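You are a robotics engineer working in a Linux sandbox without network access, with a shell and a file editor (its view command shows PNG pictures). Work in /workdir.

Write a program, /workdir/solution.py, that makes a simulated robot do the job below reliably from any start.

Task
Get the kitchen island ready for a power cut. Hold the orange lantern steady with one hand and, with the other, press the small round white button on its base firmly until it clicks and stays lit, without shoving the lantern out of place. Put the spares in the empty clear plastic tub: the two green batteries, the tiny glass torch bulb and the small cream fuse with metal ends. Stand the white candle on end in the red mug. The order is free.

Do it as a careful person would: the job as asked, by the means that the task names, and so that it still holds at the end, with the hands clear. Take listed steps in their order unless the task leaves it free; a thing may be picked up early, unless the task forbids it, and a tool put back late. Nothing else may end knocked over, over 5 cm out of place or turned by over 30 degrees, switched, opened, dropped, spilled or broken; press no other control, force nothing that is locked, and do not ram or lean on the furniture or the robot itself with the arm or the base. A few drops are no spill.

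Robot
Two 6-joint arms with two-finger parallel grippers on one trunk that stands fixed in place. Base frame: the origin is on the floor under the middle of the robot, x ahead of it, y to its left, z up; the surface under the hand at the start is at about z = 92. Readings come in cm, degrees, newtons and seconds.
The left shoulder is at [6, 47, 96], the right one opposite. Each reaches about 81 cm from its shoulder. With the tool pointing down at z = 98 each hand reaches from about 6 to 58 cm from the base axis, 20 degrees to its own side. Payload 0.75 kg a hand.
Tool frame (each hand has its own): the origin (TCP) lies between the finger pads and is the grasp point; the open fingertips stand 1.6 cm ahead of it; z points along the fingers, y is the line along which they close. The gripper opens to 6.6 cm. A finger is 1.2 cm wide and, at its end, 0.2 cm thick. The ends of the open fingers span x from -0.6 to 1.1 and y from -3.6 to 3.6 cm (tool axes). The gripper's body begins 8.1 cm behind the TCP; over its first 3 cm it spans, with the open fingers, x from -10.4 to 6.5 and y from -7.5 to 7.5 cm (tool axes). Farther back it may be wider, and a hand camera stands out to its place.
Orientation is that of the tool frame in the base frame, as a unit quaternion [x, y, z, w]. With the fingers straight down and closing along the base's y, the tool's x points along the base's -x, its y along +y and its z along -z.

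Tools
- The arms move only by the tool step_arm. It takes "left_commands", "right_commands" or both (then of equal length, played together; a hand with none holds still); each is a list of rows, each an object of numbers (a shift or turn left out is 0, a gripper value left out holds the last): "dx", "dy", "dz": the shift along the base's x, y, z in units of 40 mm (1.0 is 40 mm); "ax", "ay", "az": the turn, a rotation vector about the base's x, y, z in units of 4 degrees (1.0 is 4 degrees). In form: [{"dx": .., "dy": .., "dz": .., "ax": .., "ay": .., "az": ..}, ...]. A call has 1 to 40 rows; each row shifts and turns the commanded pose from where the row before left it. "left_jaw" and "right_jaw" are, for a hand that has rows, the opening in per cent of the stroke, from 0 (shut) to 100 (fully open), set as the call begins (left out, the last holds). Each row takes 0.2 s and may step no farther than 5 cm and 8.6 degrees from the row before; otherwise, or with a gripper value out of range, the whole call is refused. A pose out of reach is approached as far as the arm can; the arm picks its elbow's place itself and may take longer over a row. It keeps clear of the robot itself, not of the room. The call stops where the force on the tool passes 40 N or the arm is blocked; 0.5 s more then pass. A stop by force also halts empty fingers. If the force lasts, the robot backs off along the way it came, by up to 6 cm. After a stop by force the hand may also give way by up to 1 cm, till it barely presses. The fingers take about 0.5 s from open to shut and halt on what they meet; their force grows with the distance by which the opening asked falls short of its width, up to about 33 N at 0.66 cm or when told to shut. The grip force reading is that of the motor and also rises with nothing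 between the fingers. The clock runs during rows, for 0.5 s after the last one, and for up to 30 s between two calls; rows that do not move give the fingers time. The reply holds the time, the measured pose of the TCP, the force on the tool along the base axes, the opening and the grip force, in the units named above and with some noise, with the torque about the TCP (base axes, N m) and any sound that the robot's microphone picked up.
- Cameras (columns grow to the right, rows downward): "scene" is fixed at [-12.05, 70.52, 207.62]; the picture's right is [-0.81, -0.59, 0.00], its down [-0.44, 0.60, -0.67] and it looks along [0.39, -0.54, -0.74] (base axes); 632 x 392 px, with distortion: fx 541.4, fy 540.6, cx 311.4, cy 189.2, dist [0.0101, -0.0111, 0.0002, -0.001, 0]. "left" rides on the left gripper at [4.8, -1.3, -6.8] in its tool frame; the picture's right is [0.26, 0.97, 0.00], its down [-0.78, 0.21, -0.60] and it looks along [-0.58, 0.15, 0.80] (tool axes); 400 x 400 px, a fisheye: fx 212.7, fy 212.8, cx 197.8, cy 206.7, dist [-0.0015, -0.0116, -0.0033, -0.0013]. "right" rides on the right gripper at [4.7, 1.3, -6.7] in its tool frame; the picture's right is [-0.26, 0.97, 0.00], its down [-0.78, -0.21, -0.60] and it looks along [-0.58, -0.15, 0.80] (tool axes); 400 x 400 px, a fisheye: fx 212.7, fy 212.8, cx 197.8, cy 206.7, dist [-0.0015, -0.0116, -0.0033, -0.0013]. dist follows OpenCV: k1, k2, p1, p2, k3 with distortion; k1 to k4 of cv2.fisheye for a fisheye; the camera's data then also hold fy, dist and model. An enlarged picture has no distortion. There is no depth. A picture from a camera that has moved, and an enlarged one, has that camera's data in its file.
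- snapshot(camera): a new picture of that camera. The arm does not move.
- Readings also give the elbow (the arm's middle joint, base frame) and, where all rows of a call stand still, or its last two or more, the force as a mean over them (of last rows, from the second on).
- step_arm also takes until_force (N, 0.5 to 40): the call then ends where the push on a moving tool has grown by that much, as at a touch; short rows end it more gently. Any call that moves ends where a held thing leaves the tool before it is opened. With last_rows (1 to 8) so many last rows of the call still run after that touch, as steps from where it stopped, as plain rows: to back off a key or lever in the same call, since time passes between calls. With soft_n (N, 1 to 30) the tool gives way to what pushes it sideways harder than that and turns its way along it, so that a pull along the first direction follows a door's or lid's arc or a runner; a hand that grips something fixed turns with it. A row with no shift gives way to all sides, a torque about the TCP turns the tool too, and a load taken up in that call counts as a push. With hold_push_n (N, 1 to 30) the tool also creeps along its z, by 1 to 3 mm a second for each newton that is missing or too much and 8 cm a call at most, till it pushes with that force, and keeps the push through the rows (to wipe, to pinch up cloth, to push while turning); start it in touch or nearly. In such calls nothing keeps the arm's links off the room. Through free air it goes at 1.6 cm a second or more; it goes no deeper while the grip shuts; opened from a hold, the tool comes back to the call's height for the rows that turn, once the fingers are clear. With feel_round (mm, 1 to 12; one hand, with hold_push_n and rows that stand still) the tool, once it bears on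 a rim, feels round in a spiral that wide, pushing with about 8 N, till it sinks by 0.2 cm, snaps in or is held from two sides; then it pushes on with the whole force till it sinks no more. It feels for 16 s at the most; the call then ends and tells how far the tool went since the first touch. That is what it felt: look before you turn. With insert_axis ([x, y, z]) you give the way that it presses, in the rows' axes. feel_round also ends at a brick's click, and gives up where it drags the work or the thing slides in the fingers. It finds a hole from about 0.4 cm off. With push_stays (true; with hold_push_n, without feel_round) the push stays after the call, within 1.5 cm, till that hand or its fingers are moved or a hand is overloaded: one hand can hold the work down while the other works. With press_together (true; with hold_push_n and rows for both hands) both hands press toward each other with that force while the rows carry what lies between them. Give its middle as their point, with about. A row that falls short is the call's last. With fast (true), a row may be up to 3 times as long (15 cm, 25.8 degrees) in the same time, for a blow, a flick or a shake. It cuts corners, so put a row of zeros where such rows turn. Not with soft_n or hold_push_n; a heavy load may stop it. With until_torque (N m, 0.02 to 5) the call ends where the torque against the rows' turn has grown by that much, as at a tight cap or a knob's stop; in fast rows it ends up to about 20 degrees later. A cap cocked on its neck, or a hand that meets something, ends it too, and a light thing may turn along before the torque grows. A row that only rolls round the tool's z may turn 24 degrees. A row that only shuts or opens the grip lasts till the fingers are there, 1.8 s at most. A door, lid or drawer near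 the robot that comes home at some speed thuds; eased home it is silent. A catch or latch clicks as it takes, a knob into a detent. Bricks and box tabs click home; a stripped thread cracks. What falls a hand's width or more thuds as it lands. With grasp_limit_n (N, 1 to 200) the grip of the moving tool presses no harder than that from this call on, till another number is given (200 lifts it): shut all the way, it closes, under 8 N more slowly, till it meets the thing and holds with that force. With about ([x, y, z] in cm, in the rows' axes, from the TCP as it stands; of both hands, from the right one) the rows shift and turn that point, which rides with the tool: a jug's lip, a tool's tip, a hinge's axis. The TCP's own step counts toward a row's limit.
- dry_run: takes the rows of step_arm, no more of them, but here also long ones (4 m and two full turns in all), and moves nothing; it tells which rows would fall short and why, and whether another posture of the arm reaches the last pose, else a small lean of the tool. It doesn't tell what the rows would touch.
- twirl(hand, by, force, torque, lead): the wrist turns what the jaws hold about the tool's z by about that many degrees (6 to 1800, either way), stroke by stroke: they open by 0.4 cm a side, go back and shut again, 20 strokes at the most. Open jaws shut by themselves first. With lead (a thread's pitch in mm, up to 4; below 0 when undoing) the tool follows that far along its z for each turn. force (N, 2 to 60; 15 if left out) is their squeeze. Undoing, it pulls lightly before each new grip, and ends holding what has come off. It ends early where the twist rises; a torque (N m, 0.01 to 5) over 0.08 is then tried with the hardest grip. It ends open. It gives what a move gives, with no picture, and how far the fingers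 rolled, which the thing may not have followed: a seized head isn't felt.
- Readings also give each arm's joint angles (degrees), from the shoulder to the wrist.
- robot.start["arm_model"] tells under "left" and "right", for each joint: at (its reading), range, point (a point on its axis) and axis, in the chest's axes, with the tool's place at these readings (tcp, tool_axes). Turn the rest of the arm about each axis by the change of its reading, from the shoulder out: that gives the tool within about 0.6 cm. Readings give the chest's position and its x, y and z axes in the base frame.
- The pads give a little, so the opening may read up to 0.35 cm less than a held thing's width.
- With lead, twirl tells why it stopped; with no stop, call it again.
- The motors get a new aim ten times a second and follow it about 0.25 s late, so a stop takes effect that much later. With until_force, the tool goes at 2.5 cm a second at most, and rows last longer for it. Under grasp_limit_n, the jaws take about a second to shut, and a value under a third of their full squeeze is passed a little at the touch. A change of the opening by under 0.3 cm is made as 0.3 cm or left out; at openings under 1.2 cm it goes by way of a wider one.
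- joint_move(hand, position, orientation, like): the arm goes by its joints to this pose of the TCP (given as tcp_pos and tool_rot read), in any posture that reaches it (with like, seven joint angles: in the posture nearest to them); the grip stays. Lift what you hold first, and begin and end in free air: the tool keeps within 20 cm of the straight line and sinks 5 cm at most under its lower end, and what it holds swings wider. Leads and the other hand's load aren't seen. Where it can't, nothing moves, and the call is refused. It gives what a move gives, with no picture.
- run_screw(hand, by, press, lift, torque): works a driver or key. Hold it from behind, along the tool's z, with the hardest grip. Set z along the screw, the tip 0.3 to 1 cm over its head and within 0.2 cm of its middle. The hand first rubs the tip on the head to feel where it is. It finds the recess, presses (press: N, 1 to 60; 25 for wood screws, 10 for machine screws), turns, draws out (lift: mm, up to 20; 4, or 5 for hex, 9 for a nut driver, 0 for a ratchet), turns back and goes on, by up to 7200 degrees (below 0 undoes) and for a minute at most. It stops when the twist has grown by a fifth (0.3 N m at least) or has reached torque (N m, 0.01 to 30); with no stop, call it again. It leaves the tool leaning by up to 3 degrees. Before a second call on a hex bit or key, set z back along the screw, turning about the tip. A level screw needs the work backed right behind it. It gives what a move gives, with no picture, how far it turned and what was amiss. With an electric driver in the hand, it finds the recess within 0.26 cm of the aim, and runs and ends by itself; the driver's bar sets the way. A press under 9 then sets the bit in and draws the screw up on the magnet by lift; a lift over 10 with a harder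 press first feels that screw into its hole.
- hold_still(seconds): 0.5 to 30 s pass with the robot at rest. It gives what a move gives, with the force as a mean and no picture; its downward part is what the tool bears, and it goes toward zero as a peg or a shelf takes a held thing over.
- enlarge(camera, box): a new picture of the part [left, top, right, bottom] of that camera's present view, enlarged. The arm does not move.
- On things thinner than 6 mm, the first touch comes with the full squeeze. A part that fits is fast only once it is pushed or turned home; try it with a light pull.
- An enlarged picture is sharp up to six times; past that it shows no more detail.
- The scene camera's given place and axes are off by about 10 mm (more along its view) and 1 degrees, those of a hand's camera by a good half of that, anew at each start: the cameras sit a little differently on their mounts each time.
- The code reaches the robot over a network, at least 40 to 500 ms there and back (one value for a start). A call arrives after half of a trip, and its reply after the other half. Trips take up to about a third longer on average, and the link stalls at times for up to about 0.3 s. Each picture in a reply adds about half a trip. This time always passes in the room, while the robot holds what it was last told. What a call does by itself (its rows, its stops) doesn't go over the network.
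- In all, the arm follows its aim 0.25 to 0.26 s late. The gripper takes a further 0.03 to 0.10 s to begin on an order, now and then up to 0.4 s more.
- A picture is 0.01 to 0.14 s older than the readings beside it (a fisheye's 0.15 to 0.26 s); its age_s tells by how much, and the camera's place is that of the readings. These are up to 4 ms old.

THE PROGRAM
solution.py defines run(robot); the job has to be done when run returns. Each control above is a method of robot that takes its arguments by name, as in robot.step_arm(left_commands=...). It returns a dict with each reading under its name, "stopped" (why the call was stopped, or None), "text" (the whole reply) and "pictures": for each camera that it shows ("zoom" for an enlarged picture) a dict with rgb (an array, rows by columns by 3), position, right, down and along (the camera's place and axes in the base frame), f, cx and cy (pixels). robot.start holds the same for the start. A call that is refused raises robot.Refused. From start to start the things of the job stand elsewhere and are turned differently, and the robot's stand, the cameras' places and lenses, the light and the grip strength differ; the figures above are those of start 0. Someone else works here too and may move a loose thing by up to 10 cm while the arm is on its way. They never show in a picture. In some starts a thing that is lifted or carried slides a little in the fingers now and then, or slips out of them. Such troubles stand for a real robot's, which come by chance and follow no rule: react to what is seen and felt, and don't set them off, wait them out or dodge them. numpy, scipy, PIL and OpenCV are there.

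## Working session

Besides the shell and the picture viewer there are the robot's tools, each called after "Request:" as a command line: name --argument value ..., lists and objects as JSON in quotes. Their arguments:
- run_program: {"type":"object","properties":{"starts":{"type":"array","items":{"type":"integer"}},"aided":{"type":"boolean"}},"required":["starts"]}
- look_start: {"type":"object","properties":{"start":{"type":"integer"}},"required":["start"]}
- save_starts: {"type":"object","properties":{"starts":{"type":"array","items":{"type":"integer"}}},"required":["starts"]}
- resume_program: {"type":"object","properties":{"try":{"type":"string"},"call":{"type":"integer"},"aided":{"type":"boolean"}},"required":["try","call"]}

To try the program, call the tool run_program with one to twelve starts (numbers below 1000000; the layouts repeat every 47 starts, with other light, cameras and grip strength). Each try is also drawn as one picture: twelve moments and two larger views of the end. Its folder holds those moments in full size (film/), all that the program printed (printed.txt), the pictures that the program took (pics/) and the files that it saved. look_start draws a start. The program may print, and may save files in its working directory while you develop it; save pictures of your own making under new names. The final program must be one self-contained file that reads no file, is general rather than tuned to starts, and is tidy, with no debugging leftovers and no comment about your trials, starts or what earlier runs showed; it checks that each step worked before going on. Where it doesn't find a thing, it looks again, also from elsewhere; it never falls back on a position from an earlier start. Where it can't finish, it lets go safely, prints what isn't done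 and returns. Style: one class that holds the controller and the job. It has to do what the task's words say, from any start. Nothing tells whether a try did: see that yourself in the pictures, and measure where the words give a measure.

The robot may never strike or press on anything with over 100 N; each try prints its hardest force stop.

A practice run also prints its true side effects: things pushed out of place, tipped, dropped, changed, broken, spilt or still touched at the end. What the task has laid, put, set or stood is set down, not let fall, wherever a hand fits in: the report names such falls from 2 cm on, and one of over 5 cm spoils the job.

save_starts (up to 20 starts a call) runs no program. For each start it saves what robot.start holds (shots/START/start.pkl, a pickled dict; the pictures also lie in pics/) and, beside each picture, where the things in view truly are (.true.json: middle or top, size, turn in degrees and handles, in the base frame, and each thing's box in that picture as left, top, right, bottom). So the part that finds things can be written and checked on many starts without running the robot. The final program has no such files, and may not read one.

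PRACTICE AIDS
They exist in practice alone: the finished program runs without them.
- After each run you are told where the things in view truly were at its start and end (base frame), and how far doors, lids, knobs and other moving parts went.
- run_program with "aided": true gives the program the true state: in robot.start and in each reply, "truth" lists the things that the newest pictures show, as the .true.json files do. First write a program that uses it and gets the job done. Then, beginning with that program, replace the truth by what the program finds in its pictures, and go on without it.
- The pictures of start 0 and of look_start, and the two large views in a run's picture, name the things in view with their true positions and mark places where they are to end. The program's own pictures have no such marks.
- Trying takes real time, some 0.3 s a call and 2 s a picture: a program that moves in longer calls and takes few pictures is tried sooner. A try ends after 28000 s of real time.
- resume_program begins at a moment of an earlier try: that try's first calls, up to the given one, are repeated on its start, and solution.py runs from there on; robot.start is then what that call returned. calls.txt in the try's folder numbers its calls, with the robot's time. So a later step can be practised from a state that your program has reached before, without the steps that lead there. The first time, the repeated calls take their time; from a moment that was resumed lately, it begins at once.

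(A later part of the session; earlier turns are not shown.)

```bash
cd /workdir; cat src/35_find.py src/40_ctrl.py
```

```text
# ---------------------------------------------------------- finding things

def ramp(value, low, high):
    return np.clip((value - low) / (high - low), 0, 1)


# How much a pixel has of each colour, from its log brightness, red/green and green/blue.
COLOURS = {
    "orange": lambda level, red, yellow: ramp(red, 0.22, 0.48) * ramp(yellow, 0.02, 0.25) * ramp(level, -1.9, -1.3),
    "red": lambda level, red, yellow: ramp(red, 0.15, 0.55) * ramp(yellow - 0.2 * red, 0.12, -0.08),
    "green": lambda level, red, yellow: ramp(red, -0.12, -0.4),
    "black": lambda level, red, yellow: ramp(level, -0.6, -1.5) * ramp(np.hypot(red, yellow), 0.7, 0.3),
    "brass": lambda level, red, yellow: ramp(yellow - 0.4 * level, 0.15, 0.6) * ramp(red, 0.65, 0.45) * ramp(red, -0.25, -0.05),
    "cream": lambda level, red, yellow: ramp(yellow, 0.0, 0.16) * ramp(level, -0.35, -0.05) * ramp(red, 0.35, 0.2),
    "white": lambda level, red, yellow: 3 * ramp(level, -0.15, 0.7) * ramp(np.hypot(red, yellow), 0.35, 0.2),
    "pale": lambda level, red, yellow: ramp(red, 0.45, 0.22) * ramp(level, -1.5, -1.0),
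    "wood": lambda level, red, yellow: ramp(red, 0.08, 0.22) * ramp(red, 0.55, 0.4) * ramp(yellow, 0.1, 0.27) * ramp(level, -1.3, -0.9),
    "haze": lambda level, red, yellow: 2.5 * ramp(red + yellow, 0.08, -0.17) * ramp(np.hypot(red, yellow), 0.4, 0.25)
    * ramp(level, -0.9, -0.6),
}

# How each kind looks, as cylinders (colour, weight, from, to, radius) in its own frame.
LOOKS = {
    "lantern": [("orange", 3, (0, 0, 19.4), (0, 0, 20.4), 5.3), ("orange", 3, (0, 0, 0.2), (0, 0, 10.6), 5.95),
                ("black", 1, (-3, 0, BAR), (3, 0, BAR), 0.5), ("black", 0.5, (-4.1, 0, 21), (-4.1, 0, 25.4), 0.5),
                ("black", 0.5, (4.1, 0, 21), (4.1, 0, 25.4), 0.5), ("wood", 0.7, (8.1, 0, 2.6), (10.9, 0, 2.6), 1.0),
                ("pale", 0.3, (7.2, 0, 3.6), (7.2, 0, 8), 0.5), ("pale", 0.7, (0, -6, 4.5), BUTTON, 0.95)],
    "mug": [("red", 4, (0, 0, 0.3), (0, 0, 9), 3.85), ("red", 0.5, (4.4, 0, 7.5), (6.8, 0, 7.5), 0.55),
            ("red", 0.5, (7.2, 0, 3), (7.2, 0, 7), 0.5)],
    "tub": [("haze", 1, (0, 0, 0.3), (0, 0, TUB_HEIGHT), TUB_CORNER - 0.15)],
    "battery": [("green", 3, (0, 0, 0), (0, 0, 5.9), 1.68), ("pale", 0.5, (0, 0, 5.9), (0, 0, 6.1), 0.45)],
    "lying battery": [("green", 1, (-2.95, 0, 1.7), (2.95, 0, 1.7), 1.68)],
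    "fuse": [("brass", 1, (1.4, 0, 0.7), (2.5, 0, 0.7), 0.68), ("brass", 1, (-2.5, 0, 0.7), (-1.4, 0, 0.7), 0.68),
             ("cream", 1.5, (-1.4, 0, 0.7), (1.4, 0, 0.7), 0.7)],
    "bulb": [("brass", 1.5, (-1.4, 0, 0.45), (-0.2, 0, 0.45), 0.46), ("white", 1, (0, 0, 0.6), (1.15, 0, 0.6), 0.52)],
    "candle": [("white", 3, (-8, 0, 1.05), (8, 0, 1.05), 1.03), ("white", 1, (-8, 0, 1.05), (-6.5, 0, 1.05), 1.03),
               ("white", 1, (6.5, 0, 1.05), (8, 0, 1.05), 1.03)],
    "standing candle": [("pale", 1, (0, 0, 6.5), (0, 0, 9.5), 1.03)],
}
LOOKS["button"] = LOOKS["lantern"][-1:]

# The least likeness that counts as a find.
ENOUGH = {"lantern": 0.35, "mug": 0.28, "tub": 0.44, "battery": 0.33, "lying battery": 0.4, "fuse": 0.33,
          "bulb": 0.46, "candle": 0.55, "standing candle": 0.25, "button": 0.45}


def colour_map(view, colour):
    """Per pixel: how much it has of a colour, and whether it shows the room."""
    if colour not in view.cues:
        view.cues[colour] = np.dstack([COLOURS[colour](*np.moveaxis(tones(view), -1, 0)), view.seen]).astype(np.float32)
    return view.cues[colour]


def silhouette(start, end, radius, eyes, straight):
    """Points on a cylinder's outline as each eye sees it, the ways out of it there, and their shares of it.

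    With straight, the cylinder is widened to a box with round corners.
    """
    axis, middle, size = unit(end - start), (start + end) / 2, length(end - start)
    along = ((eyes - middle) @ axis)[:, None, None]
    aside = (eyes - middle)[:, None] - along * axis
    front = unit(aside)
    side = np.cross(axis, front)
    half = np.arccos(np.minimum((radius + straight) / length(aside)[..., None], 1))
    arc = np.linspace(-1, 1, 25 if straight else 13)[1::2, None]
    count = int(np.clip(size / radius, 2, 6))
    pieces = []
    for sign in (-1, 1):
        faces = sign * along > size / 2
        span = np.where(faces, np.pi - half, half)
        angle = np.pi * faces + span * arc
        spokes = np.cos(angle) * front + np.sin(angle) * side
        pieces.append((sign * size / 2 * axis, spokes, np.cross(axis, spokes) * (radius + straight) * 2 * span / len(arc)))
        spokes = np.repeat(np.cos(half) * front + sign * np.sin(half) * side, count, axis=1)
        pieces.append((np.linspace(-size / 2, size / 2, 2 * count + 1)[1::2, None] * axis, spokes,
                       np.broadcast_to(axis * size / count * (half > 0), spokes.shape)))
    offsets = np.hstack([shift + radius * spokes + straight * np.clip(2 * spokes, -1, 1) for shift, spokes, _ in pieces])
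    across = np.cross(np.hstack([piece[2] for piece in pieces]), unit(middle + offsets - eyes[:, None]))
    shares = length(across)
    return (middle + offsets, unit(across) * np.sign(np.sum(across * offsets, axis=-1, keepdims=True)),
            shares / (shares.sum(1, keepdims=True) + 1e-9))


def contrast(view, part, origins, facings, slack, straight=0.0):
    """For poses of a part: its colour's contrast across its outline, and how much of that the view shows."""
    colour, _, start, end, radius = part
    eyes = np.einsum("ni,nij->nj", view.position - origins, facings)
    points, outward, shares = silhouette(np.array(start, float), np.array(end, float), radius, eyes, straight)
    pixel = length(eyes - start)[:, None, None] / view.focal[0]
    step = np.minimum(np.maximum(slack, 1.5 * pixel), 0.8 * (radius + straight))
    inner, outer = (sample(colour_map(view, colour), project(view, origins[:, None] + ends @ np.swapaxes(facings, 1, 2)))
                    for ends in (points - step * outward, points + np.maximum(step, slack) * outward))
    shown = shares * inner[..., 1] * outer[..., 1] * np.minimum(0.3 * (radius + straight) / pixel[..., 0], 1)
    return np.sum(shown * np.clip(inner[..., 0] - outer[..., 0], -1, 1), axis=1), shown.sum(1)


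def likeness(kind, views, origins, facings, slack):
    """How well a kind of thing at some poses fits the views, from 0 to 1."""
    score = 0
    for part in LOOKS[kind]:
        fits, shown = np.array([contrast(view, part, origins, facings, slack, TUB_STRAIGHT * (kind == "tub"))
                                for view in views]).swapaxes(0, 1)
        trust = 0.3 + np.clip(fits / (shown + 0.05), 0, 1)
        score += part[1] * np.sum(trust * fits, axis=0) / np.maximum(np.sum(trust * shown, axis=0), 0.5)
    return score / sum(part[1] for part in LOOKS[kind])


def agreement(thing, views):
    """How well a thing's main part fits the view that it fits worst."""
    fits, shown = np.hstack([contrast(view, LOOKS[thing.kind][0], thing.centre[None], about(2, [thing.yaw]), 0.3) for view in views])
    return np.min((fits + 0.1) / (shown + 0.15))


def size_of(kind):
    """The radius of a kind's main part, and how far its parts stand out from its middle."""
    if kind == "tub":
        return TUB_STRAIGHT, TUB_STRAIGHT + TUB_CORNER
    return LOOKS[kind][0][4], max(length(np.array(end[:2], float)) for part in LOOKS[kind] for end in part[2:4]) + 0.5


def climb(score, spread, slack, finest, random):
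    """Finds the small change that scores best, by drawing changes round the best ones so far."""
    change = np.zeros(len(spread))
    for share in (1, 0.75, 0.55, 0.4, 0.3, 0.2):
        changes = change + share * np.array(spread) * random.normal(size=(150, len(spread)))
        scores = score(changes, max(share * slack, finest))
        weights = np.exp(50 * (scores - scores.max()))
        change = weights @ changes / weights.sum()
    return change, float(score(change[None], 1.5 * finest)[0])


def settle(thing, views, spread, random, free_height=False):
    """The thing at the pose nearby that fits the views best."""
    kind, (radius, extent) = thing.kind, size_of(thing.kind)
    middle = on(thing, LOOKS[kind][0][2:4]).mean(0)
    views = [view for view in views if unit(middle - view.position) @ view.axes[:, 2] > 0.3]
    if not views:
        return make_thing(kind, thing.centre, thing.yaw)
    spreads = [3 if kind == "candle" else 1, 1, free_height, 0 if kind in ("battery", "standing candle", "button") else 57 / extent]
    change, score = climb(
        lambda c, slack: likeness(kind, views, on(thing, c[:, :3]), about(2, thing.yaw + c[:, 3]), slack) - 0.01 * c[:, 2] ** 2,
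        spread * np.array(spreads), 0.6 * spread, min(0.2 * radius, 0.3), random)
    return make_thing(kind, on(thing, change[:3]), wrap(thing.yaw + change[3]), score)


def likeliest(kind, views, low, high, free, random):
    """The best fit of a kind of thing in a part of the worktop, or None; free tells which spots to try."""
    colour, _, start, end, _ = LOOKS[kind][0]
    radius, extent = size_of(kind)
    cell, core = min(0.7 * radius, 1.2), (np.array(start) + end) / 2
    spots = plane_grid(low, ((high - low) / cell).astype(int) + 1, core[2], cell)
    values = np.array([sample(colour_map(view, colour), project(view, spots)) for view in views])
    amount = np.sum(values[..., 0] * values[..., 1], axis=0) / (values[..., 1].sum(0) + 0.5)
    strength = (blur(amount, 0.4 * radius / cell) - 0.8 * blur(amount, 2 * radius / cell))[free(spots)]
    yaws = np.linspace(0, 360, int(np.clip(4 * extent / cell, 1, 24)), endpoint=False)
    cores = spots[free(spots)][np.argsort(-strength)[:int(2500 * cell ** -1.5 / len(yaws))]]

    def turned(cores, yaws, slack):
        origins, yaws = (cores[:, None] - about(2, yaws) @ core).reshape(-1, 3), np.tile(yaws, len(cores))
        return origins, yaws, likeness(kind, views, origins, about(2, yaws), slack)

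    found = []
    origins, yaws, scores = turned(cores, yaws, 0.8 * cell) if len(cores) else (None, None, np.zeros(1))
    while len(found) < 6 and scores.max() > 0.1:
        best = scores.argmax()
        thing = settle(make_thing(kind, origins[best], yaws[best]), views, 0.7 * cell, random)
        scores[length(origins - origins[best]) < 1.5 * radius + 0.3 * extent] = 0
        rivals = turned(on(thing, [core]), thing.yaw + np.arange(0, 360, 7.5), 0.5 * cell)
        best = rivals[2].argmax()
        found += [thing, settle(make_thing(kind, rivals[0][best], rivals[1][best]), views, 0.3 * cell, random)]
    return max(found, key=lambda thing: thing.score, default=None)


def facing_evidence(lantern, views):
    """How surely the views show the lantern's crank and button on this side rather than the opposite one."""
    facings, evidence = about(2, lantern.yaw + np.array([0, 180])), np.zeros(2)
    for part in LOOKS["lantern"][-3:]:
        for view in views:
            fits, shown = contrast(view, part, np.array([lantern.centre] * 2), facings, 0.35)
            toward = unit(view.position - lantern.centre - facings @ part[3]) * (facings @ unit(np.multiply(part[3], [1, 1, 0])))
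            evidence += part[1] * (fits - 0.35 * shown) * ramp(toward.sum(1), 0.1, 0.3)
    return evidence[0] - evidence[1]


def hiding(view, things):
    """A view in which what some things cover counts as unseen."""
    seen = view.seen.copy()
    for thing in things:
        for start, end, radius in SHAPES[thing.kind]:
            ends = on(thing, [start, end])
            rims = np.vstack([ring(tip, ends[1] - ends[0], radius + 0.2) for tip in ends])
            if (unit(rims - view.position) @ view.axes[:, 2]).min() > 0:
                paint(seen, project(view, rims), 0)
    return SimpleNamespace(**{**vars(view), "seen": seen, "cues": {"tones": tones(view)}})


def wick_contrast(view, tip, outward):
    """How clearly a view shows a short, thin line that stands out from a candle's end."""
    across = unit(np.cross(outward, tip - view.position))
    along, aside = np.arange(-0.8, 2.4, 0.04)[:, None, None], np.linspace(-0.45, 0.45, 31)[:, None]
    tone = sample(tones(view), project(view, tip + along * outward + aside * across)) * [1, 2, 3]
    tone = cv2.blur(tone, (1, 7))
    left, right = tone[:, 3:-3] - tone[:, :-6], tone[:, 3:-3] - tone[:, 6:]
    ridge = np.maximum(length(left + right) - length(left - right), 0)
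    return max(np.max(ridge[first:first + 8].min(0) - ridge[first + 28:first + 42].mean(0)) for first in range(8, 36))


# ----------------------------------------------------------------- the job

class PowerCutJob:
    """Drives both arms, keeps track of the things and does the job."""

    def __init__(self, robot):
        self.robot, self.reply = robot, robot.start
        self.random = np.random.default_rng(0)
        self.arms = [make_arm(name, robot.start) for name in ("left", "right")]
        for arm in self.arms:
            camera, (tcp, tool) = make_view(robot.start["pictures"][arm.name]), self.read_pose(arm)
            arm.lens, arm.lens_axes = (camera.position - tcp) @ tool, tool.T @ camera.axes
        self.scene_error = np.zeros(6)
        self.chart = np.zeros(CHART_SHAPE, np.float32)
        self.edge = WORK_LOW[0]
        self.things, self.last_seen, self.let_go = [], {}, None
        self.lantern_place, self.misses, self.clicked = None, 0, False

    # -- readings

    def call(self, control, **arguments):
        reply = getattr(self.robot, control)(**arguments)
        if "left_tcp_pos" in reply:
            self.reply = reply
        return reply

    def other(self, arm):
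        return self.arms[arm is self.arms[0]]

    def width(self, arm):
        return self.reply[f"{arm.name}_width"]

    def force(self, arm):
        return np.array(self.reply[f"{arm.name}_ft_force"])

    def read_pose(self, arm):
        return (np.array(self.reply[f"{arm.name}_tcp_pos"]),
                Rotation.from_quat(self.reply[f"{arm.name}_tool_rot"]).as_matrix())

    def read_joints(self, arm, pose=None):
        """The motors' angles, refined by the tool's pose, which reads more finely."""
        q = np.array(self.reply[f"{arm.name}_joint angles"])[arm.joints] * arm.sense
        fine = inverse(arm, *(pose or self.read_pose(arm)), np.sign(q[4]))
        return fine if np.abs(fine - q).max() < 1.0 else q

    def joints(self, arm):
        return self.read_joints(arm) + arm.offsets

    def pose(self, arm, q=None):
        """The best estimate of the tool's true pose."""
        tcp, tool = forward(arm, self.joints(arm) if q is None else q)
        return tcp + arm.slip[:3], turn(arm.slip[3:]) @ tool

    def solve(self, arm, tcp, tool, branch):
        return inverse(arm, tcp - arm.slip[:3], turn(-arm.slip[3:]) @ tool, branch)

    # -- moving

    def send(self, arm, aims, rest=1, **options):
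        """Leads the aim through some joint angles, the first of which it is at."""
        tcp, tool = forward(arm, np.array(aims))
        steps = np.hstack([np.diff(tcp, axis=0), turn_between(tool[:-1], tool[1:])]) if len(aims) > 1 else []
        rows = []
        for step in steps:
            parts = int(max(length(step[:3]) / 4.8, length(step[3:]) / 8.3)) + 1
            rows += [dict(zip(("dx", "dy", "dz", "ax", "ay", "az"), (step / 4 / parts).tolist()))] * parts
        rows += [{"dx": 0.0}] * rest
        for first in range(0, len(rows), 40):
            reply = self.call("step_arm", **{f"{arm.name}_commands": rows[first:first + 40]}, **options)
            if reply["stopped"]:
                for each in self.arms:      # a stop puts the aims where the arms are
                    each.burden, each.way = np.zeros(3), np.zeros(6)
                    each.aim = self.aim_for(each, self.joints(each))
                raise Setback(f"the {arm.name} arm was stopped: {reply['stopped']}")
        return reply

    def aim_for(self, arm, q):
        """The aim that brings the soft joints to a posture, against their friction and the arm's burden."""
        return q - arm.offsets + trail(arm, q, arm.way) + joint_torques(arm, q, arm.burden) / STIFFNESS

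    def drive(self, arm, path, pace=2.8, **options):
        """Follows a path of joint angles through free air at some cm a row."""
        last = turned = self.joints(arm)
        aims = [self.aim_for(arm, last)]
        for goal in path:
            tcp, tool = forward(arm, np.linspace(last, goal, 9))
            extent = max(length(np.diff(tcp, axis=0)).sum(), length(turn_between(tool[:-1], tool[1:])).sum() / 2.4,
                         np.abs(goal - last).max() / 2.8)
            for q in np.linspace(last, goal, int(extent / pace) + 2)[1:]:
                clear = np.abs(q - turned) > 0.08
                arm.way, turned = np.where(clear, np.sign(q - turned), arm.way), np.where(clear, q, turned)
                aims.append(self.aim_for(arm, q))
            last = goal
        self.send(arm, aims, **options)
        arm.aim = self.aim_for(arm, self.joints(arm))

    def calibrate_friction(self, arm):
        """Rocks all joints a little and sets the leads by the motion that is lost on turning back."""
        middle, lost = self.joints(arm), []
        for way in (1, -1, 1):
            goal = middle + way * np.array([1.2, -1.8, 2.0, 2.0, 2.0, 2.0])
            self.drive(arm, [goal], pace=0.7)
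            lost.append((goal - self.joints(arm)) / (trail(arm, middle, arm.way) - trail(arm, middle, -arm.way)))
        arm.friction = np.clip(0.9 * arm.friction * (1 + np.mean(lost[1:], axis=0)), 0.2, 1.6)

    def shift_aim(self, arm, aim):
        """Moves an arm's aim, whether or not the joints can follow."""
        aims, arm.aim = np.linspace(arm.aim, aim, 4), aim
        return self.send(arm, aims, rest=2)

    def bear(self, arm, force, q):
        """Makes the fingertips exert a force on what they touch, at a posture."""
        change = joint_torques(arm, q, force - arm.burden)
        arm.way, arm.burden = np.where(np.abs(change) > 0.02, np.sign(change), arm.way), force
        self.shift_aim(arm, self.aim_for(arm, q))

    def line(self, arm, q, tcp, tool, count=None):
        """Joint angles along the straight way from a posture to a tool pose."""
        start, facing = self.pose(arm, q)
        swing = turn_between(facing, tool)
        count = count or int(max(length(tcp - start), length(swing) / 3)) + 1
        share = np.linspace(0, 1, count + 1)[1:, None]
        return self.solve(arm, start + share * (tcp - start), turn(share * swing) @ facing, np.sign(q[4]))

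    def glide(self, arm, tcp, tool, within=0.4, pace=1.0):
        """Moves the tool straight to a pose, leg by leg, and corrects what the soft joints leave over."""
        owed = np.zeros(6)
        for _ in range(len(self.line(arm, self.joints(arm), tcp, tool)) // 3 + 3):
            here = self.joints(arm)
            path = self.line(arm, here, tcp, tool)[:4]
            if np.abs(np.diff(np.vstack([here, path]), axis=0)).max() > 25:
                raise Setback(f"the {arm.name} arm cannot move straight there")
            self.drive(arm, path, pace)
            (reached, facing), owed = self.pose(arm), owed + path[-1] - self.joints(arm)
            if length(reached - self.pose(arm, self.joints(arm) + owed)[0]) > 1.8:
                self.send(arm, [arm.aim + owed, arm.aim])
                raise Setback(f"something is in the {arm.name} hand's way")
            if length(reached - tcp) < within and length(turn_between(facing, tool)) < 8 * within:
                break

    def withdraw(self, arm):
        """Takes a hand back out the way it went in, at the second try if need be."""
        way_out, arm.way_out = arm.way_out, None
        if way_out:
            try:
                self.glide(arm, *way_out, within=0.8)
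            except Setback:
                self.glide(arm, *way_out, within=0.8)

    def set_jaw(self, arm, opening, force=200):
        """Opens or shuts a gripper and gives the width it comes to."""
        self.send(arm, [self.joints(arm)], rest=6 if force < 200 else 3, grasp_limit_n=force,
                  **{f"{arm.name}_jaw": float(np.clip(100 * opening / STROKE, 0, 100))})
        arm.opening = self.width(arm)
        return arm.opening

    # -- planning

    def solids(self, arm, without=()):
        """All that an arm has to keep clear of, but for the worktop."""
        other = self.other(arm)
        return arm_solids(other, self.joints(other)) + [MAST] + self.standing(without)

    def standing(self, without=()):
        """The solids that stand on the worktop."""
        return [back_of_worktop(self.edge)] + [solid for thing in self.besides(without) for solid in thing_solids(thing)]

    def besides(self, without):
        return [thing for thing in self.things if not any(thing is left_out for left_out in without)]

    def gaps(self, arm, q, solids, opening=None):
        """The gaps that postures leave to each of the solids, to the worktop and to the arm itself.

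        The hand counts as it is, or as empty if an opening is given. Its fingertips may near the worktop.
        """
        load = arm.held.spheres if arm.held and opening is None else None
        centres, radii = arm_spheres(arm, q, arm.opening if opening is None else opening, load)
        surface = eased(worktop, forward(arm, q)[0][..., None, :])
        return np.array([clearance(centres, radii, [solid]) for solid in solids + [surface]]
                        + [own_gap(arm, q, centres, radii) + 1.5])

    def gap(self, arm, q, solids, opening=None):
        return self.gaps(arm, q, solids, opening).min(0)

    def route(self, arm, goal, margin=2.5):
        """A clear path of straight legs in joint space, or None. Near its ends it may be as tight as they are."""
        start, solids = self.joints(arm), self.solids(arm)
        ends = np.array([start, goal])
        end_tcps, end_gaps = forward(arm, ends)[0], self.gaps(arm, ends, solids)

        def clear(a, b):
            q = np.linspace(a, b, int(np.abs(b - a).max() / 2.5) + 3)
            tcp = forward(arm, q)[0]
            away = length(tcp[:, None] - end_tcps)
            allowed = np.minimum(margin, (end_gaps[:, None] - 0.3 + 0.12 * away).min(2))
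            needed = np.maximum(allowed.min(0), np.minimum(allowed, 0.8))
            inward = np.minimum(self.edge + 4 if arm.held else 10, (end_tcps[:, 0] - 2 + 0.1 * away).min(1))
            upward = np.minimum(TOP + 11, (end_tcps[:, 2] - 1.5 + 0.15 * away).min(1))
            return (tcp[:, 0] > inward).all() and (tcp[:, 2] > upward).all() and (self.gaps(arm, q, solids) > needed).all()

        def apart(a, b):
            return length(JOINT_WEIGHTS * (a - b))

        def link(paths, via):
            nearest = sorted(paths[1:], key=lambda path: apart(path[-1], via))[:2]
            return next((path + [via] for path in paths[:1] + nearest if clear(path[-1], via)), None)

        if clear(start, goal):
            return [goal]
        outward, homeward = [[start]], [[goal]]
        for spread in (12, 25, 8, 45):
            share = np.clip(self.random.uniform(-0.2, 1.2, (500, 1)), 0, 1)
            vias = start + share * (goal - start) + self.random.normal(0, spread, (500, 6)) / JOINT_WEIGHTS
            vias = vias[comfort(arm, vias) > 0]
            vias = vias[self.gap(arm, vias, solids) > margin]
            for via in vias[np.argsort(apart(vias, start) + apart(vias, goal))][:50]:
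                out, back = link(outward, via), link(homeward, via)
                if out and back:
                    return out[1:] + back[-2::-1]
                outward, homeward = outward + [out] * bool(out), homeward + [back] * bool(back)
        return None

    def travel(self, arm, goal, path=None):
        """Moves an arm to a posture by a clear way."""
        path = path or self.route(arm, goal)
        if path is None:
            raise Setback(f"the {arm.name} arm has no clear way")
        self.drive(arm, path)
        if np.abs(self.joints(arm) - goal).max() > 8:
            motor = goal - arm.offsets
            tcp, tool = forward(arm, motor)
            self.call("joint_move", hand=arm.name, position=tcp.tolist(),
                      orientation=Rotation.from_matrix(tool).as_quat().tolist(),
                      like=np.insert(motor * arm.sense, 2, 0).tolist())

    def postures(self, arm, tcp, tool):
        """For each tool pose, the more comfortable of the wrist's two postures, and its comfort."""
        both = np.array([self.solve(arm, tcp, tool, branch) for branch in (1, -1)])
        ease = comfort(arm, both)
        bent_down = (ease[0] > 3) & (np.abs(both[0, ..., 3]) < 125) | (ease[0] >= ease[1])
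        return np.where(bent_down[..., None], both[0], both[1]), np.where(bent_down, ease[0], ease[1])

    def reach_costs(self, arm, tcp, tool, back, strength=0.0):
        """The postures on the straight way to tool poses from a little back, and what their joint angles cost.

        With strength, a bent elbow is worth more: a stretched arm cannot tell force from friction.
        """
        q = self.postures(arm, tcp, tool)[0]
        way = np.array([q] + [self.solve(arm, tcp + share * back, tool, np.sign(q[:, 4])) for share in (0.2, 0.55, 1)])
        ease = np.where(np.abs(np.diff(way, axis=0)).max((0, 2)) < 25, comfort(arm, way).min(0), -1)
        costs = 1.5 * np.exp(-np.abs(ease) / 5) + strength * np.exp((40 - q[:, 2]) / 12) + 0.5 * (q[:, 4] < 0)
        return way, np.where(ease > 0, costs, np.inf)

    def with_gaps(self, arm, way, costs, solids, opening, most=1500):
        """Adds what the closeness of the solids costs. Only some of the cheaper ways are checked and stay in."""
        tried = np.argsort(costs + 2 * self.random.gumbel(size=len(costs)))[:min(most, np.isfinite(costs).sum())]
        gap = np.zeros(len(costs))
        gap[tried] = np.inf
        for q in way:
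            tried = tried[gap[tried] > 0.25]
            gap[tried] = np.minimum(gap[tried], self.gap(arm, q[tried], solids, opening))
        return np.where(gap > 0.25, costs + 5 * np.exp(-np.abs(gap) / 0.7), np.inf)

    def rest_posture(self, arm):
        """The folded posture that hides least of the worktop from the scene camera."""
        swings = np.sign(arm.shoulder[1]) * np.arange(-15, 91, 15)
        postures = np.array([[swing, -35, 95, 0, 100, 0] for swing in swings], float)
        camera = self.robot.start["pictures"]["scene"]["position"]
        rays = unit(plane_grid(WORK_LOW, (WORK_HIGH - WORK_LOW).astype(int) // 4, cell=4).reshape(-1, 3) - camera)
        centres, radii = arm_spheres(arm, postures, STROKE)
        miss = length(np.cross((centres - camera)[:, :, None], rays)) - radii[:, None]
        return postures[np.argmin((miss < 2).any(1).sum(1) + np.abs(swings) / 15)]

    def park(self, arm):
        """Folds an arm away, unless it holds something."""
        goal = self.rest_posture(arm)
        if not arm.held and np.abs(self.joints(arm) - goal).max() > 12:
            self.travel(arm, goal)
```

```bash
cd /workdir; cat src/50_see.py src/60_track.py
```

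```text
    # -- seeing

    def mask_arms(self, view, own=None):
        """Marks the robot's arms as hiding the room, then takes the view's colour balance."""
        for arm in self.arms:
            q = self.joints(arm)
            load = arm.held.spheres if arm.held else np.zeros((0, 4))
            centres, radii = arm_spheres(arm, q, arm.opening, load)
            if arm is own:
                tcp, tool = self.pose(arm)
                for side in (-1, 1):
                    paint(view.seen, project(view, tcp + finger_outline(side, arm.opening) @ tool.T), 0)
                first = len(radii) - len(load)
                centres, radii = np.vstack([centres[:8], centres[first:]]), np.r_[radii[:8], radii[first:]]
            for centre, radius in zip(centres, radii + 0.6 * (arm is not own)):
                if unit(centre - view.position) @ view.axes[:, 2] > 0.3:
                    paint(view.seen, project(view, ring(centre, centre - view.position, 1.15 * radius, 12)), 0)
        if view.model == "fisheye":
            rows, cols = np.indices(view.seen.shape)
            off_centre = np.hypot(cols - view.centre[0], rows - view.centre[1])
            view.seen[(off_centre > view.focal[0]) | (rows > view.centre[1] + 0.58 * view.focal[1])] = 0
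        view.seen = grow(view.seen, -2)
        view.white = worktop_colour(view)
        return view

    def scene_picture(self, picture):
        return moved(make_view(picture), self.scene_error)

    def scene_view(self, points, detail=0.09):
        """One view of some points, joined from enlargements that resolve detail cm."""
        whole = self.scene_picture(self.robot.start["pictures"]["scene"])
        size = np.array(whole.rgb.shape[1::-1])
        zoom = np.clip(np.median(length(points - whole.position)) / whole.focal[0] / detail, 1.2, 5.8)
        pixels = np.clip(project(whole, points.reshape(-1, 3)), 0, size - 1)
        pixels = pixels[((pixels > 0) & (pixels < size - 1)).all(1)]
        if not len(pixels):
            return None
        tile, low, high = size / zoom, pixels.min(0) - 2, pixels.max(0) + 2
        tiles = []
        for top in spaced(low[1], high[1], tile[1]):
            row = pixels[(pixels[:, 1] >= top) & (pixels[:, 1] <= top + tile[1]), 0]
            for left in spaced(row.min() - 2, row.max() + 2, tile[0]) if len(row) else ():
                corner = np.clip([left, top], 0, size - tile)
                box = np.round(np.r_[corner, corner + tile]).astype(int).tolist()
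                tiles.append(self.scene_picture(self.call("enlarge", camera="scene", box=box)["pictures"]["zoom"]))
        return self.mask_arms(tiles[0] if len(tiles) == 1 else mosaic(tiles, whole))

    def hand_picture(self, arm, picture):
        """A hand camera's picture, placed where the camera is thought to be."""
        view = make_view(picture)
        view.read_axes, read_tool = view.axes, view.axes @ arm.lens_axes.T
        view.motors = self.read_joints(arm, (view.position - read_tool @ arm.lens, read_tool))
        tcp, tool = self.pose(arm, view.motors + arm.offsets)
        view.position, view.axes = tcp + tool @ (arm.lens + arm.lens_error), tool @ arm.lens_axes
        view.arm, view.points = arm, None
        return self.mask_arms(view, arm)

    def magnified(self, view, point, radius):
        """An enlargement round a point of the view that a hand camera has just taken."""
        half = np.clip(radius * view.focal[0] / length(point - view.position), 34, 150)
        middle = np.clip(project(view, point), half, view.rgb.shape[0] - half)
        box = np.round(np.r_[middle - half, middle + half]).astype(int).tolist()
        zoom = make_view(self.call("enlarge", camera=view.arm.name, box=box)["pictures"]["zoom"])
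        zoom.position, zoom.axes = view.position, view.axes @ view.read_axes.T @ zoom.axes
        return self.mask_arms(zoom, view.arm)

    def tool_of(self, view):
        """The tool's pose, from the pose of its camera."""
        tool = view.axes @ view.arm.lens_axes.T
        return view.position - tool @ (view.arm.lens + view.arm.lens_error), tool

    def learn_pose(self, view):
        """Refits an arm's joint offsets to all its registered views, and keeps what the newest leaves over."""
        arm = view.arm
        arm.fixes.append((view.motors, *self.tool_of(view)))
        motors, tcps, tools = (np.array(part) for part in zip(*arm.fixes))

        def misfit(offsets):
            tcp, tool = forward(arm, motors + offsets)
            return np.hstack([tcps - tcp, turn_between(tool, tools)])

        arm.offsets = least_squares(lambda offsets: np.r_[(misfit(offsets) / POSE_SPREAD).ravel(), offsets / JOINT_SPREAD],
                                    arm.offsets, loss="soft_l1").x
        arm.slip = misfit(arm.offsets)[-1]

    def extend_chart(self, view):
        """Adds what a view shows of the grain where the chart has none yet."""
        found = grain(view)
        if found is not None:
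            window, points, _, pattern, _ = found
            steep = length((points - view.position)[..., :2]) < (view.position[2] - TOP) * (2.2 if view.model is None else 1.2)
            self.chart[window] = np.where((self.chart[window] == 0) & steep, pattern, self.chart[window])

    def glance(self, arm):
        return self.hand_picture(arm, self.call("snapshot", camera=arm.name)["pictures"][arm.name])

    def snap(self, arm):
        """Takes a hand picture and, where the chart allows, corrects the hand's pose by it."""
        view = self.glance(arm)
        fixed = register(self.chart, view, 1.0 if len(arm.fixes) > 2 else 2.5)
        if fixed is None:
            return view
        self.learn_pose(fixed)
        if fixed.position[2] > TOP + 14:
            self.extend_chart(fixed)
        return fixed

    def vantage(self, arm, point, distance, toward=-UP, slant=30, without=()):
        """A posture from which the hand camera sees a point well, looking roughly along toward, or None."""
        count = 2500
        rays = unit(toward + self.random.normal(0, np.radians(slant) / 1.5, (count, 3)))
        beside_fingers = unit(arm.lens_axes @ [0, -0.42, 1])
        tools = frame(rays, self.random.normal(size=(count, 3))) @ frame(beside_fingers, [0, 1.0, 0]).T
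        lenses = point - rays * distance * self.random.uniform(0.9, 1.25, (count, 1))
        q, ease = self.postures(arm, lenses - tools @ arm.lens, tools)
        cost = length(rays - toward) * 60 / slant + effort(self.joints(arm), q) + 0.1 * np.maximum(12 - ease, 0)
        solids = self.solids(arm, without)
        for i in [i for i in np.argsort(cost) if ease[i] > 2][:150]:
            sight = np.linspace(point - 2.5 * rays[i], lenses[i], 25)
            if clearance(sight, 0, solids) > 0.7 and self.gap(arm, q[i], self.solids(arm)) > 3:
                return q[i]
        return None

    def look_at(self, arm, point, distance, **options):
        """Brings a hand camera to see a point and takes a picture, or gives None."""
        for _ in range(2):
            posture = self.vantage(arm, point, distance, **options)
            path = None if posture is None else self.route(arm, posture)
            if path is not None:
                self.travel(arm, posture, path)
                return self.snap(arm)
        return None

    # -- the first survey

    def survey(self):
        """Charts the worktop, calibrates the cameras and finds the things."""
        glimpses = [self.hand_picture(arm, self.robot.start["pictures"][arm.name]) for arm in self.arms]
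        for arm in self.arms:
            folded = self.rest_posture(arm)
            self.drive(arm, [np.r_[self.joints(arm)[0], folded[1:]], folded])
        scene = self.scene_view(plane_grid(WORK_LOW, (WORK_HIGH - WORK_LOW).astype(int) // 2 + 1, cell=2))
        self.extend_chart(scene)
        self.edge = front_edge(self.chart)
        self.things = [thing for thing in [self.detect("lantern", [scene])] if thing]
        views = [register(self.chart, view, 3.0) for view in glimpses]
        for arm, glimpse, first in zip(self.arms, glimpses, views[:]):
            if first is not None:
                self.learn_pose(first)
            own = [glimpse]
            for inward, aside in ((18, 42), (17, 22), (9, 6)):
                spot = at_height([self.edge + inward, aside * np.sign(arm.shoulder[1])], 0)
                own.append(self.look_at(arm, spot, 30))
            self.calibrate_friction(arm)
            self.park(arm)
            own = [view for view in own if view is not None]
            self.calibrate_lens(arm, own)
            views += own[1:]
        self.take_stock(self.calibrate_scene(scene, [view for view in views if view and view.points is not None]))

    def calibrate_lens(self, arm, views):
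        """Finds where the hand camera truly sits on its hand."""
        for _ in range(3):
            in_tool = [SimpleNamespace(**{**vars(view), "position": arm.lens, "axes": arm.lens_axes}) for view in views]
            error = camera_offset(in_tool, arm.opening)
            if error is not None:
                arm.lens_error = error
                return
            spot = at_height([self.edge + 8, arm.shoulder[1] * self.random.uniform(0.7, 1.1)], 0)
            views = views + [view for view in [self.look_at(arm, spot, 18)] if view is not None]
        raise Setback(f"the {arm.name} camera does not show the fingertips")

    def calibrate_scene(self, scene, views):
        """Fits the scene camera's pose to the hand views, redraws the chart and gives all views anew."""
        picks = [np.linspace(0, len(view.points) - 1, 40).astype(int) for view in views]

        def placed(values):
            camera, result = moved(scene, values[:6]), []
            for i, view in enumerate(views):
                arm, first = view.arm, 6 + 6 * (view.arm is self.arms[1])
                tcp, tool = forward(arm, view.motors + values[first:first + 6])
                rays = (view.points[picks[i]] - scene.position) @ scene.axes @ camera.axes.T
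                lens = SimpleNamespace(**{**vars(view), "position": tcp + tool @ (arm.lens + arm.lens_error),
                                          "axes": tool @ arm.lens_axes})
                result.append((moved(lens, values[18 + 6 * i:24 + 6 * i]),
                               camera.position + rays * (TOP - camera.position[2]) / rays[:, 2:]))
            return result

        spread = np.r_[np.ones(6), JOINT_SPREAD, JOINT_SPREAD, np.tile(POSE_SPREAD, len(views))]

        def misfit(values):
            errors = [project(view, points) - view.pixels[pick] for (view, points), pick in zip(placed(values), picks)]
            return np.r_[np.ravel(errors) / 0.7, values / spread]

        start = np.r_[np.zeros(6), self.arms[0].offsets, self.arms[1].offsets, np.zeros(6 * len(views))]
        values = least_squares(misfit, start, method="lm", x_scale=spread, max_nfev=12 * len(start)).x
        self.scene_error = values[:6]
        scene, views = moved(scene, values[:6]), [view for view, _ in placed(values)]
        self.chart[:] = 0
        for arm in self.arms:
            arm.fixes = []
        for view in [scene] + views:
            self.extend_chart(view)
        for view in views:
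            self.learn_pose(view)
        self.edge = front_edge(self.chart)
        return [scene] + views

    # -- keeping track of the things

    def known(self, kind):
        """The first thing of a kind that is known and not yet where it belongs, or None."""
        return next((thing for thing in self.things if thing.kind.endswith(kind) and not thing.home), None)

    def contents(self, kind):
        """The things that have been put in the tub or the mug."""
        return [thing for thing in self.things if thing.home and kind == ("mug" if thing.kind.endswith("candle") else "tub")]

    def unhidden(self, views, without=(), point=None):
        """Views in which the known things, or those in front of a point, count as unseen."""
        return [hiding(view, [thing for thing in self.besides(without) if point is None or thing.kind == "battery"
                              or length(thing.centre - view.position) < length(point - view.position) + 3])
                for view in views]

    def detect(self, kind, views, point=None, reach=13.0, without=()):
        """Finds a thing of a kind, besides the known ones, near a point or anywhere. Gives None if there is none."""
        low, high = np.array([self.edge - 1, WORK_LOW[1]]), np.array([self.edge + FREE_DEPTH + 4, WORK_HIGH[1]])
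        if point is not None:
            low, high = np.maximum(low, point[:2] - reach), np.minimum(high, point[:2] + reach)
        taken = [cylinder(*on(thing, part[:2]), part[2]) for thing in self.besides(without) for part in SHAPES[thing.kind]]
        if not views or (high - low).min() < 1:
            return None
        views = self.unhidden(views, without)
        thing = likeliest(kind, views, low, high, lambda spots: clearance(spots[..., None, :], 0, taken) > 0.4, self.random)
        if thing is None or thing.score < ENOUGH[kind]:
            return None
        if kind == "lantern" and facing_evidence(thing, views) < 0:
            thing.yaw = wrap(thing.yaw + 180)
        return thing

    def sight(self, kind, views, point, **options):
        """Like detect, but finds a battery whether it stands or lies."""
        shapes = ("battery", "lying battery") if kind.endswith("battery") else (kind,)
        found = [self.detect(shape, views, point, **options) for shape in shapes]
        views = self.unhidden(views, options.get("without", ()))
        return max(filter(None, found), key=lambda thing: agreement(thing, views) + 0.1 * (thing.kind == "battery"), default=None)

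    def take_stock(self, views):
        """Finds all things in the views of the survey."""
        self.things = []
        for kind in ("lantern", "mug", "battery", "battery", "tub", "candle", "fuse", "bulb"):
            self.things += [thing for thing in [self.detect(kind, views)] if thing]

    def review(self, view=None):
        """Notes where a tall thing has been moved to, by a view or a new one of the scene camera."""
        view = view or self.mask_arms(self.scene_picture(self.call("snapshot", camera="scene")["pictures"]["scene"]))
        for thing in self.things:
            if thing.kind in ("lantern", "mug", "battery") and not thing.home:
                if settle(thing, [view], 0.5, self.random).score < 0.6 * ENOUGH[thing.kind]:
                    found = self.detect(thing.kind, [view], thing.centre, without=[thing])
                    if found and found.score > 1.25 * ENOUGH[thing.kind] and length(found.centre - thing.centre) > 2.5:
                        thing.centre, thing.yaw = found.centre, found.yaw

    def obtain(self, kind):
        """A thing of a kind that is yet to be dealt with. If none is known it is searched for, ever more widely."""
        last, views = self.last_seen.get(kind), []
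        spots = [] if last is None else [last] * 2
        spots += [at_height([self.edge + self.random.uniform(8, 22), y], 0) for y in (20, -5, 42, -30, -50, 8, -18, 30)]
        for count, spot in enumerate(spots):
            if self.known(kind):
                break
            near = last if count < 2 else None
            for arm in sorted(self.arms, key=lambda arm: length(arm.shoulder - spot))[:1 + (count == 1)]:
                self.park(self.other(arm))
                toward = unit(spot - arm.shoulder + self.random.normal(0, 25, 3) - 90 * UP)
                views += [view for view in [self.look_at(arm, spot, 27, toward=toward)] if view]
            if count in (0, 2):
                self.park(arm)
                corner, size = (WORK_LOW, WORK_HIGH - WORK_LOW) if near is None else (near[:2] - 13, np.full(2, 26))
                views += [view for view in [self.scene_view(plane_grid(corner, size.astype(int) // 2 + 1, cell=2))] if view]
            thing = self.sight(kind, views, near)
            if thing:
                thing.credit = 2 * (last is not None and length(thing.centre - last) < 1.5)
                for content in self.contents(kind):
                    content.centre = content.centre + thing.centre - last
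                self.things.append(thing)
        if not self.known(kind):
            raise Setback(f"no {kind} is to be seen")
        return self.known(kind)

    def forget(self, thing):
        self.things, self.last_seen[thing.kind.split()[-1]] = self.besides([thing]), thing.centre

    def confirm(self, thing, views):
        """Corrects a thing's pose by close views. It is a setback if they do not show it there."""
        without = [thing] + self.contents(thing.kind) * (thing.kind == "tub")
        found = settle(thing, self.unhidden(filter(None, views), without, thing.centre), 0.7, self.random)
        if found.score > 0.8 * ENOUGH[thing.kind] and length(found.centre - thing.centre) < 2.5:
            thing.centre, thing.yaw = found.centre, found.yaw
        elif thing.credit:
            thing.credit -= 1
        else:
            self.forget(thing)
            raise Setback(f"the {thing.kind} does not show where it was")

    def overview(self, thing):
        """An enlargement of a thing from the scene camera."""
        reach, height = size_of(thing.kind)[1] + 3, max(part[3][2] for part in LOOKS[thing.kind]) + 2
        return self.scene_view(thing.centre + [[x, y, z] for x in (-reach, reach) for y in (-reach, reach) for z in (0, height)],
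                               detail=0.13)

    def find_wick(self, candle):
        """Looks at both ends of the candle and turns its frame so that x points to the wick."""
        clarity = []
        for side in (1, -1):
            tip = on(candle, [8 * side, 0, 1.05])
            arm = min(self.arms, key=lambda arm: length(arm.shoulder - tip))
            self.park(self.other(arm))
            view = self.look_at(arm, tip, 15, slant=20, without=[candle])
            if view is None:
                raise Setback("the candle's end cannot be seen")
            self.confirm(candle, [view])
            tip = on(candle, [8 * side, 0, 1.05])
            clarity.append(wick_contrast(self.magnified(view, tip, 2.5), tip, side * heading(candle.yaw)))
        candle.yaw = wrap(candle.yaw + 180 * (clarity[1] > clarity[0]))
```

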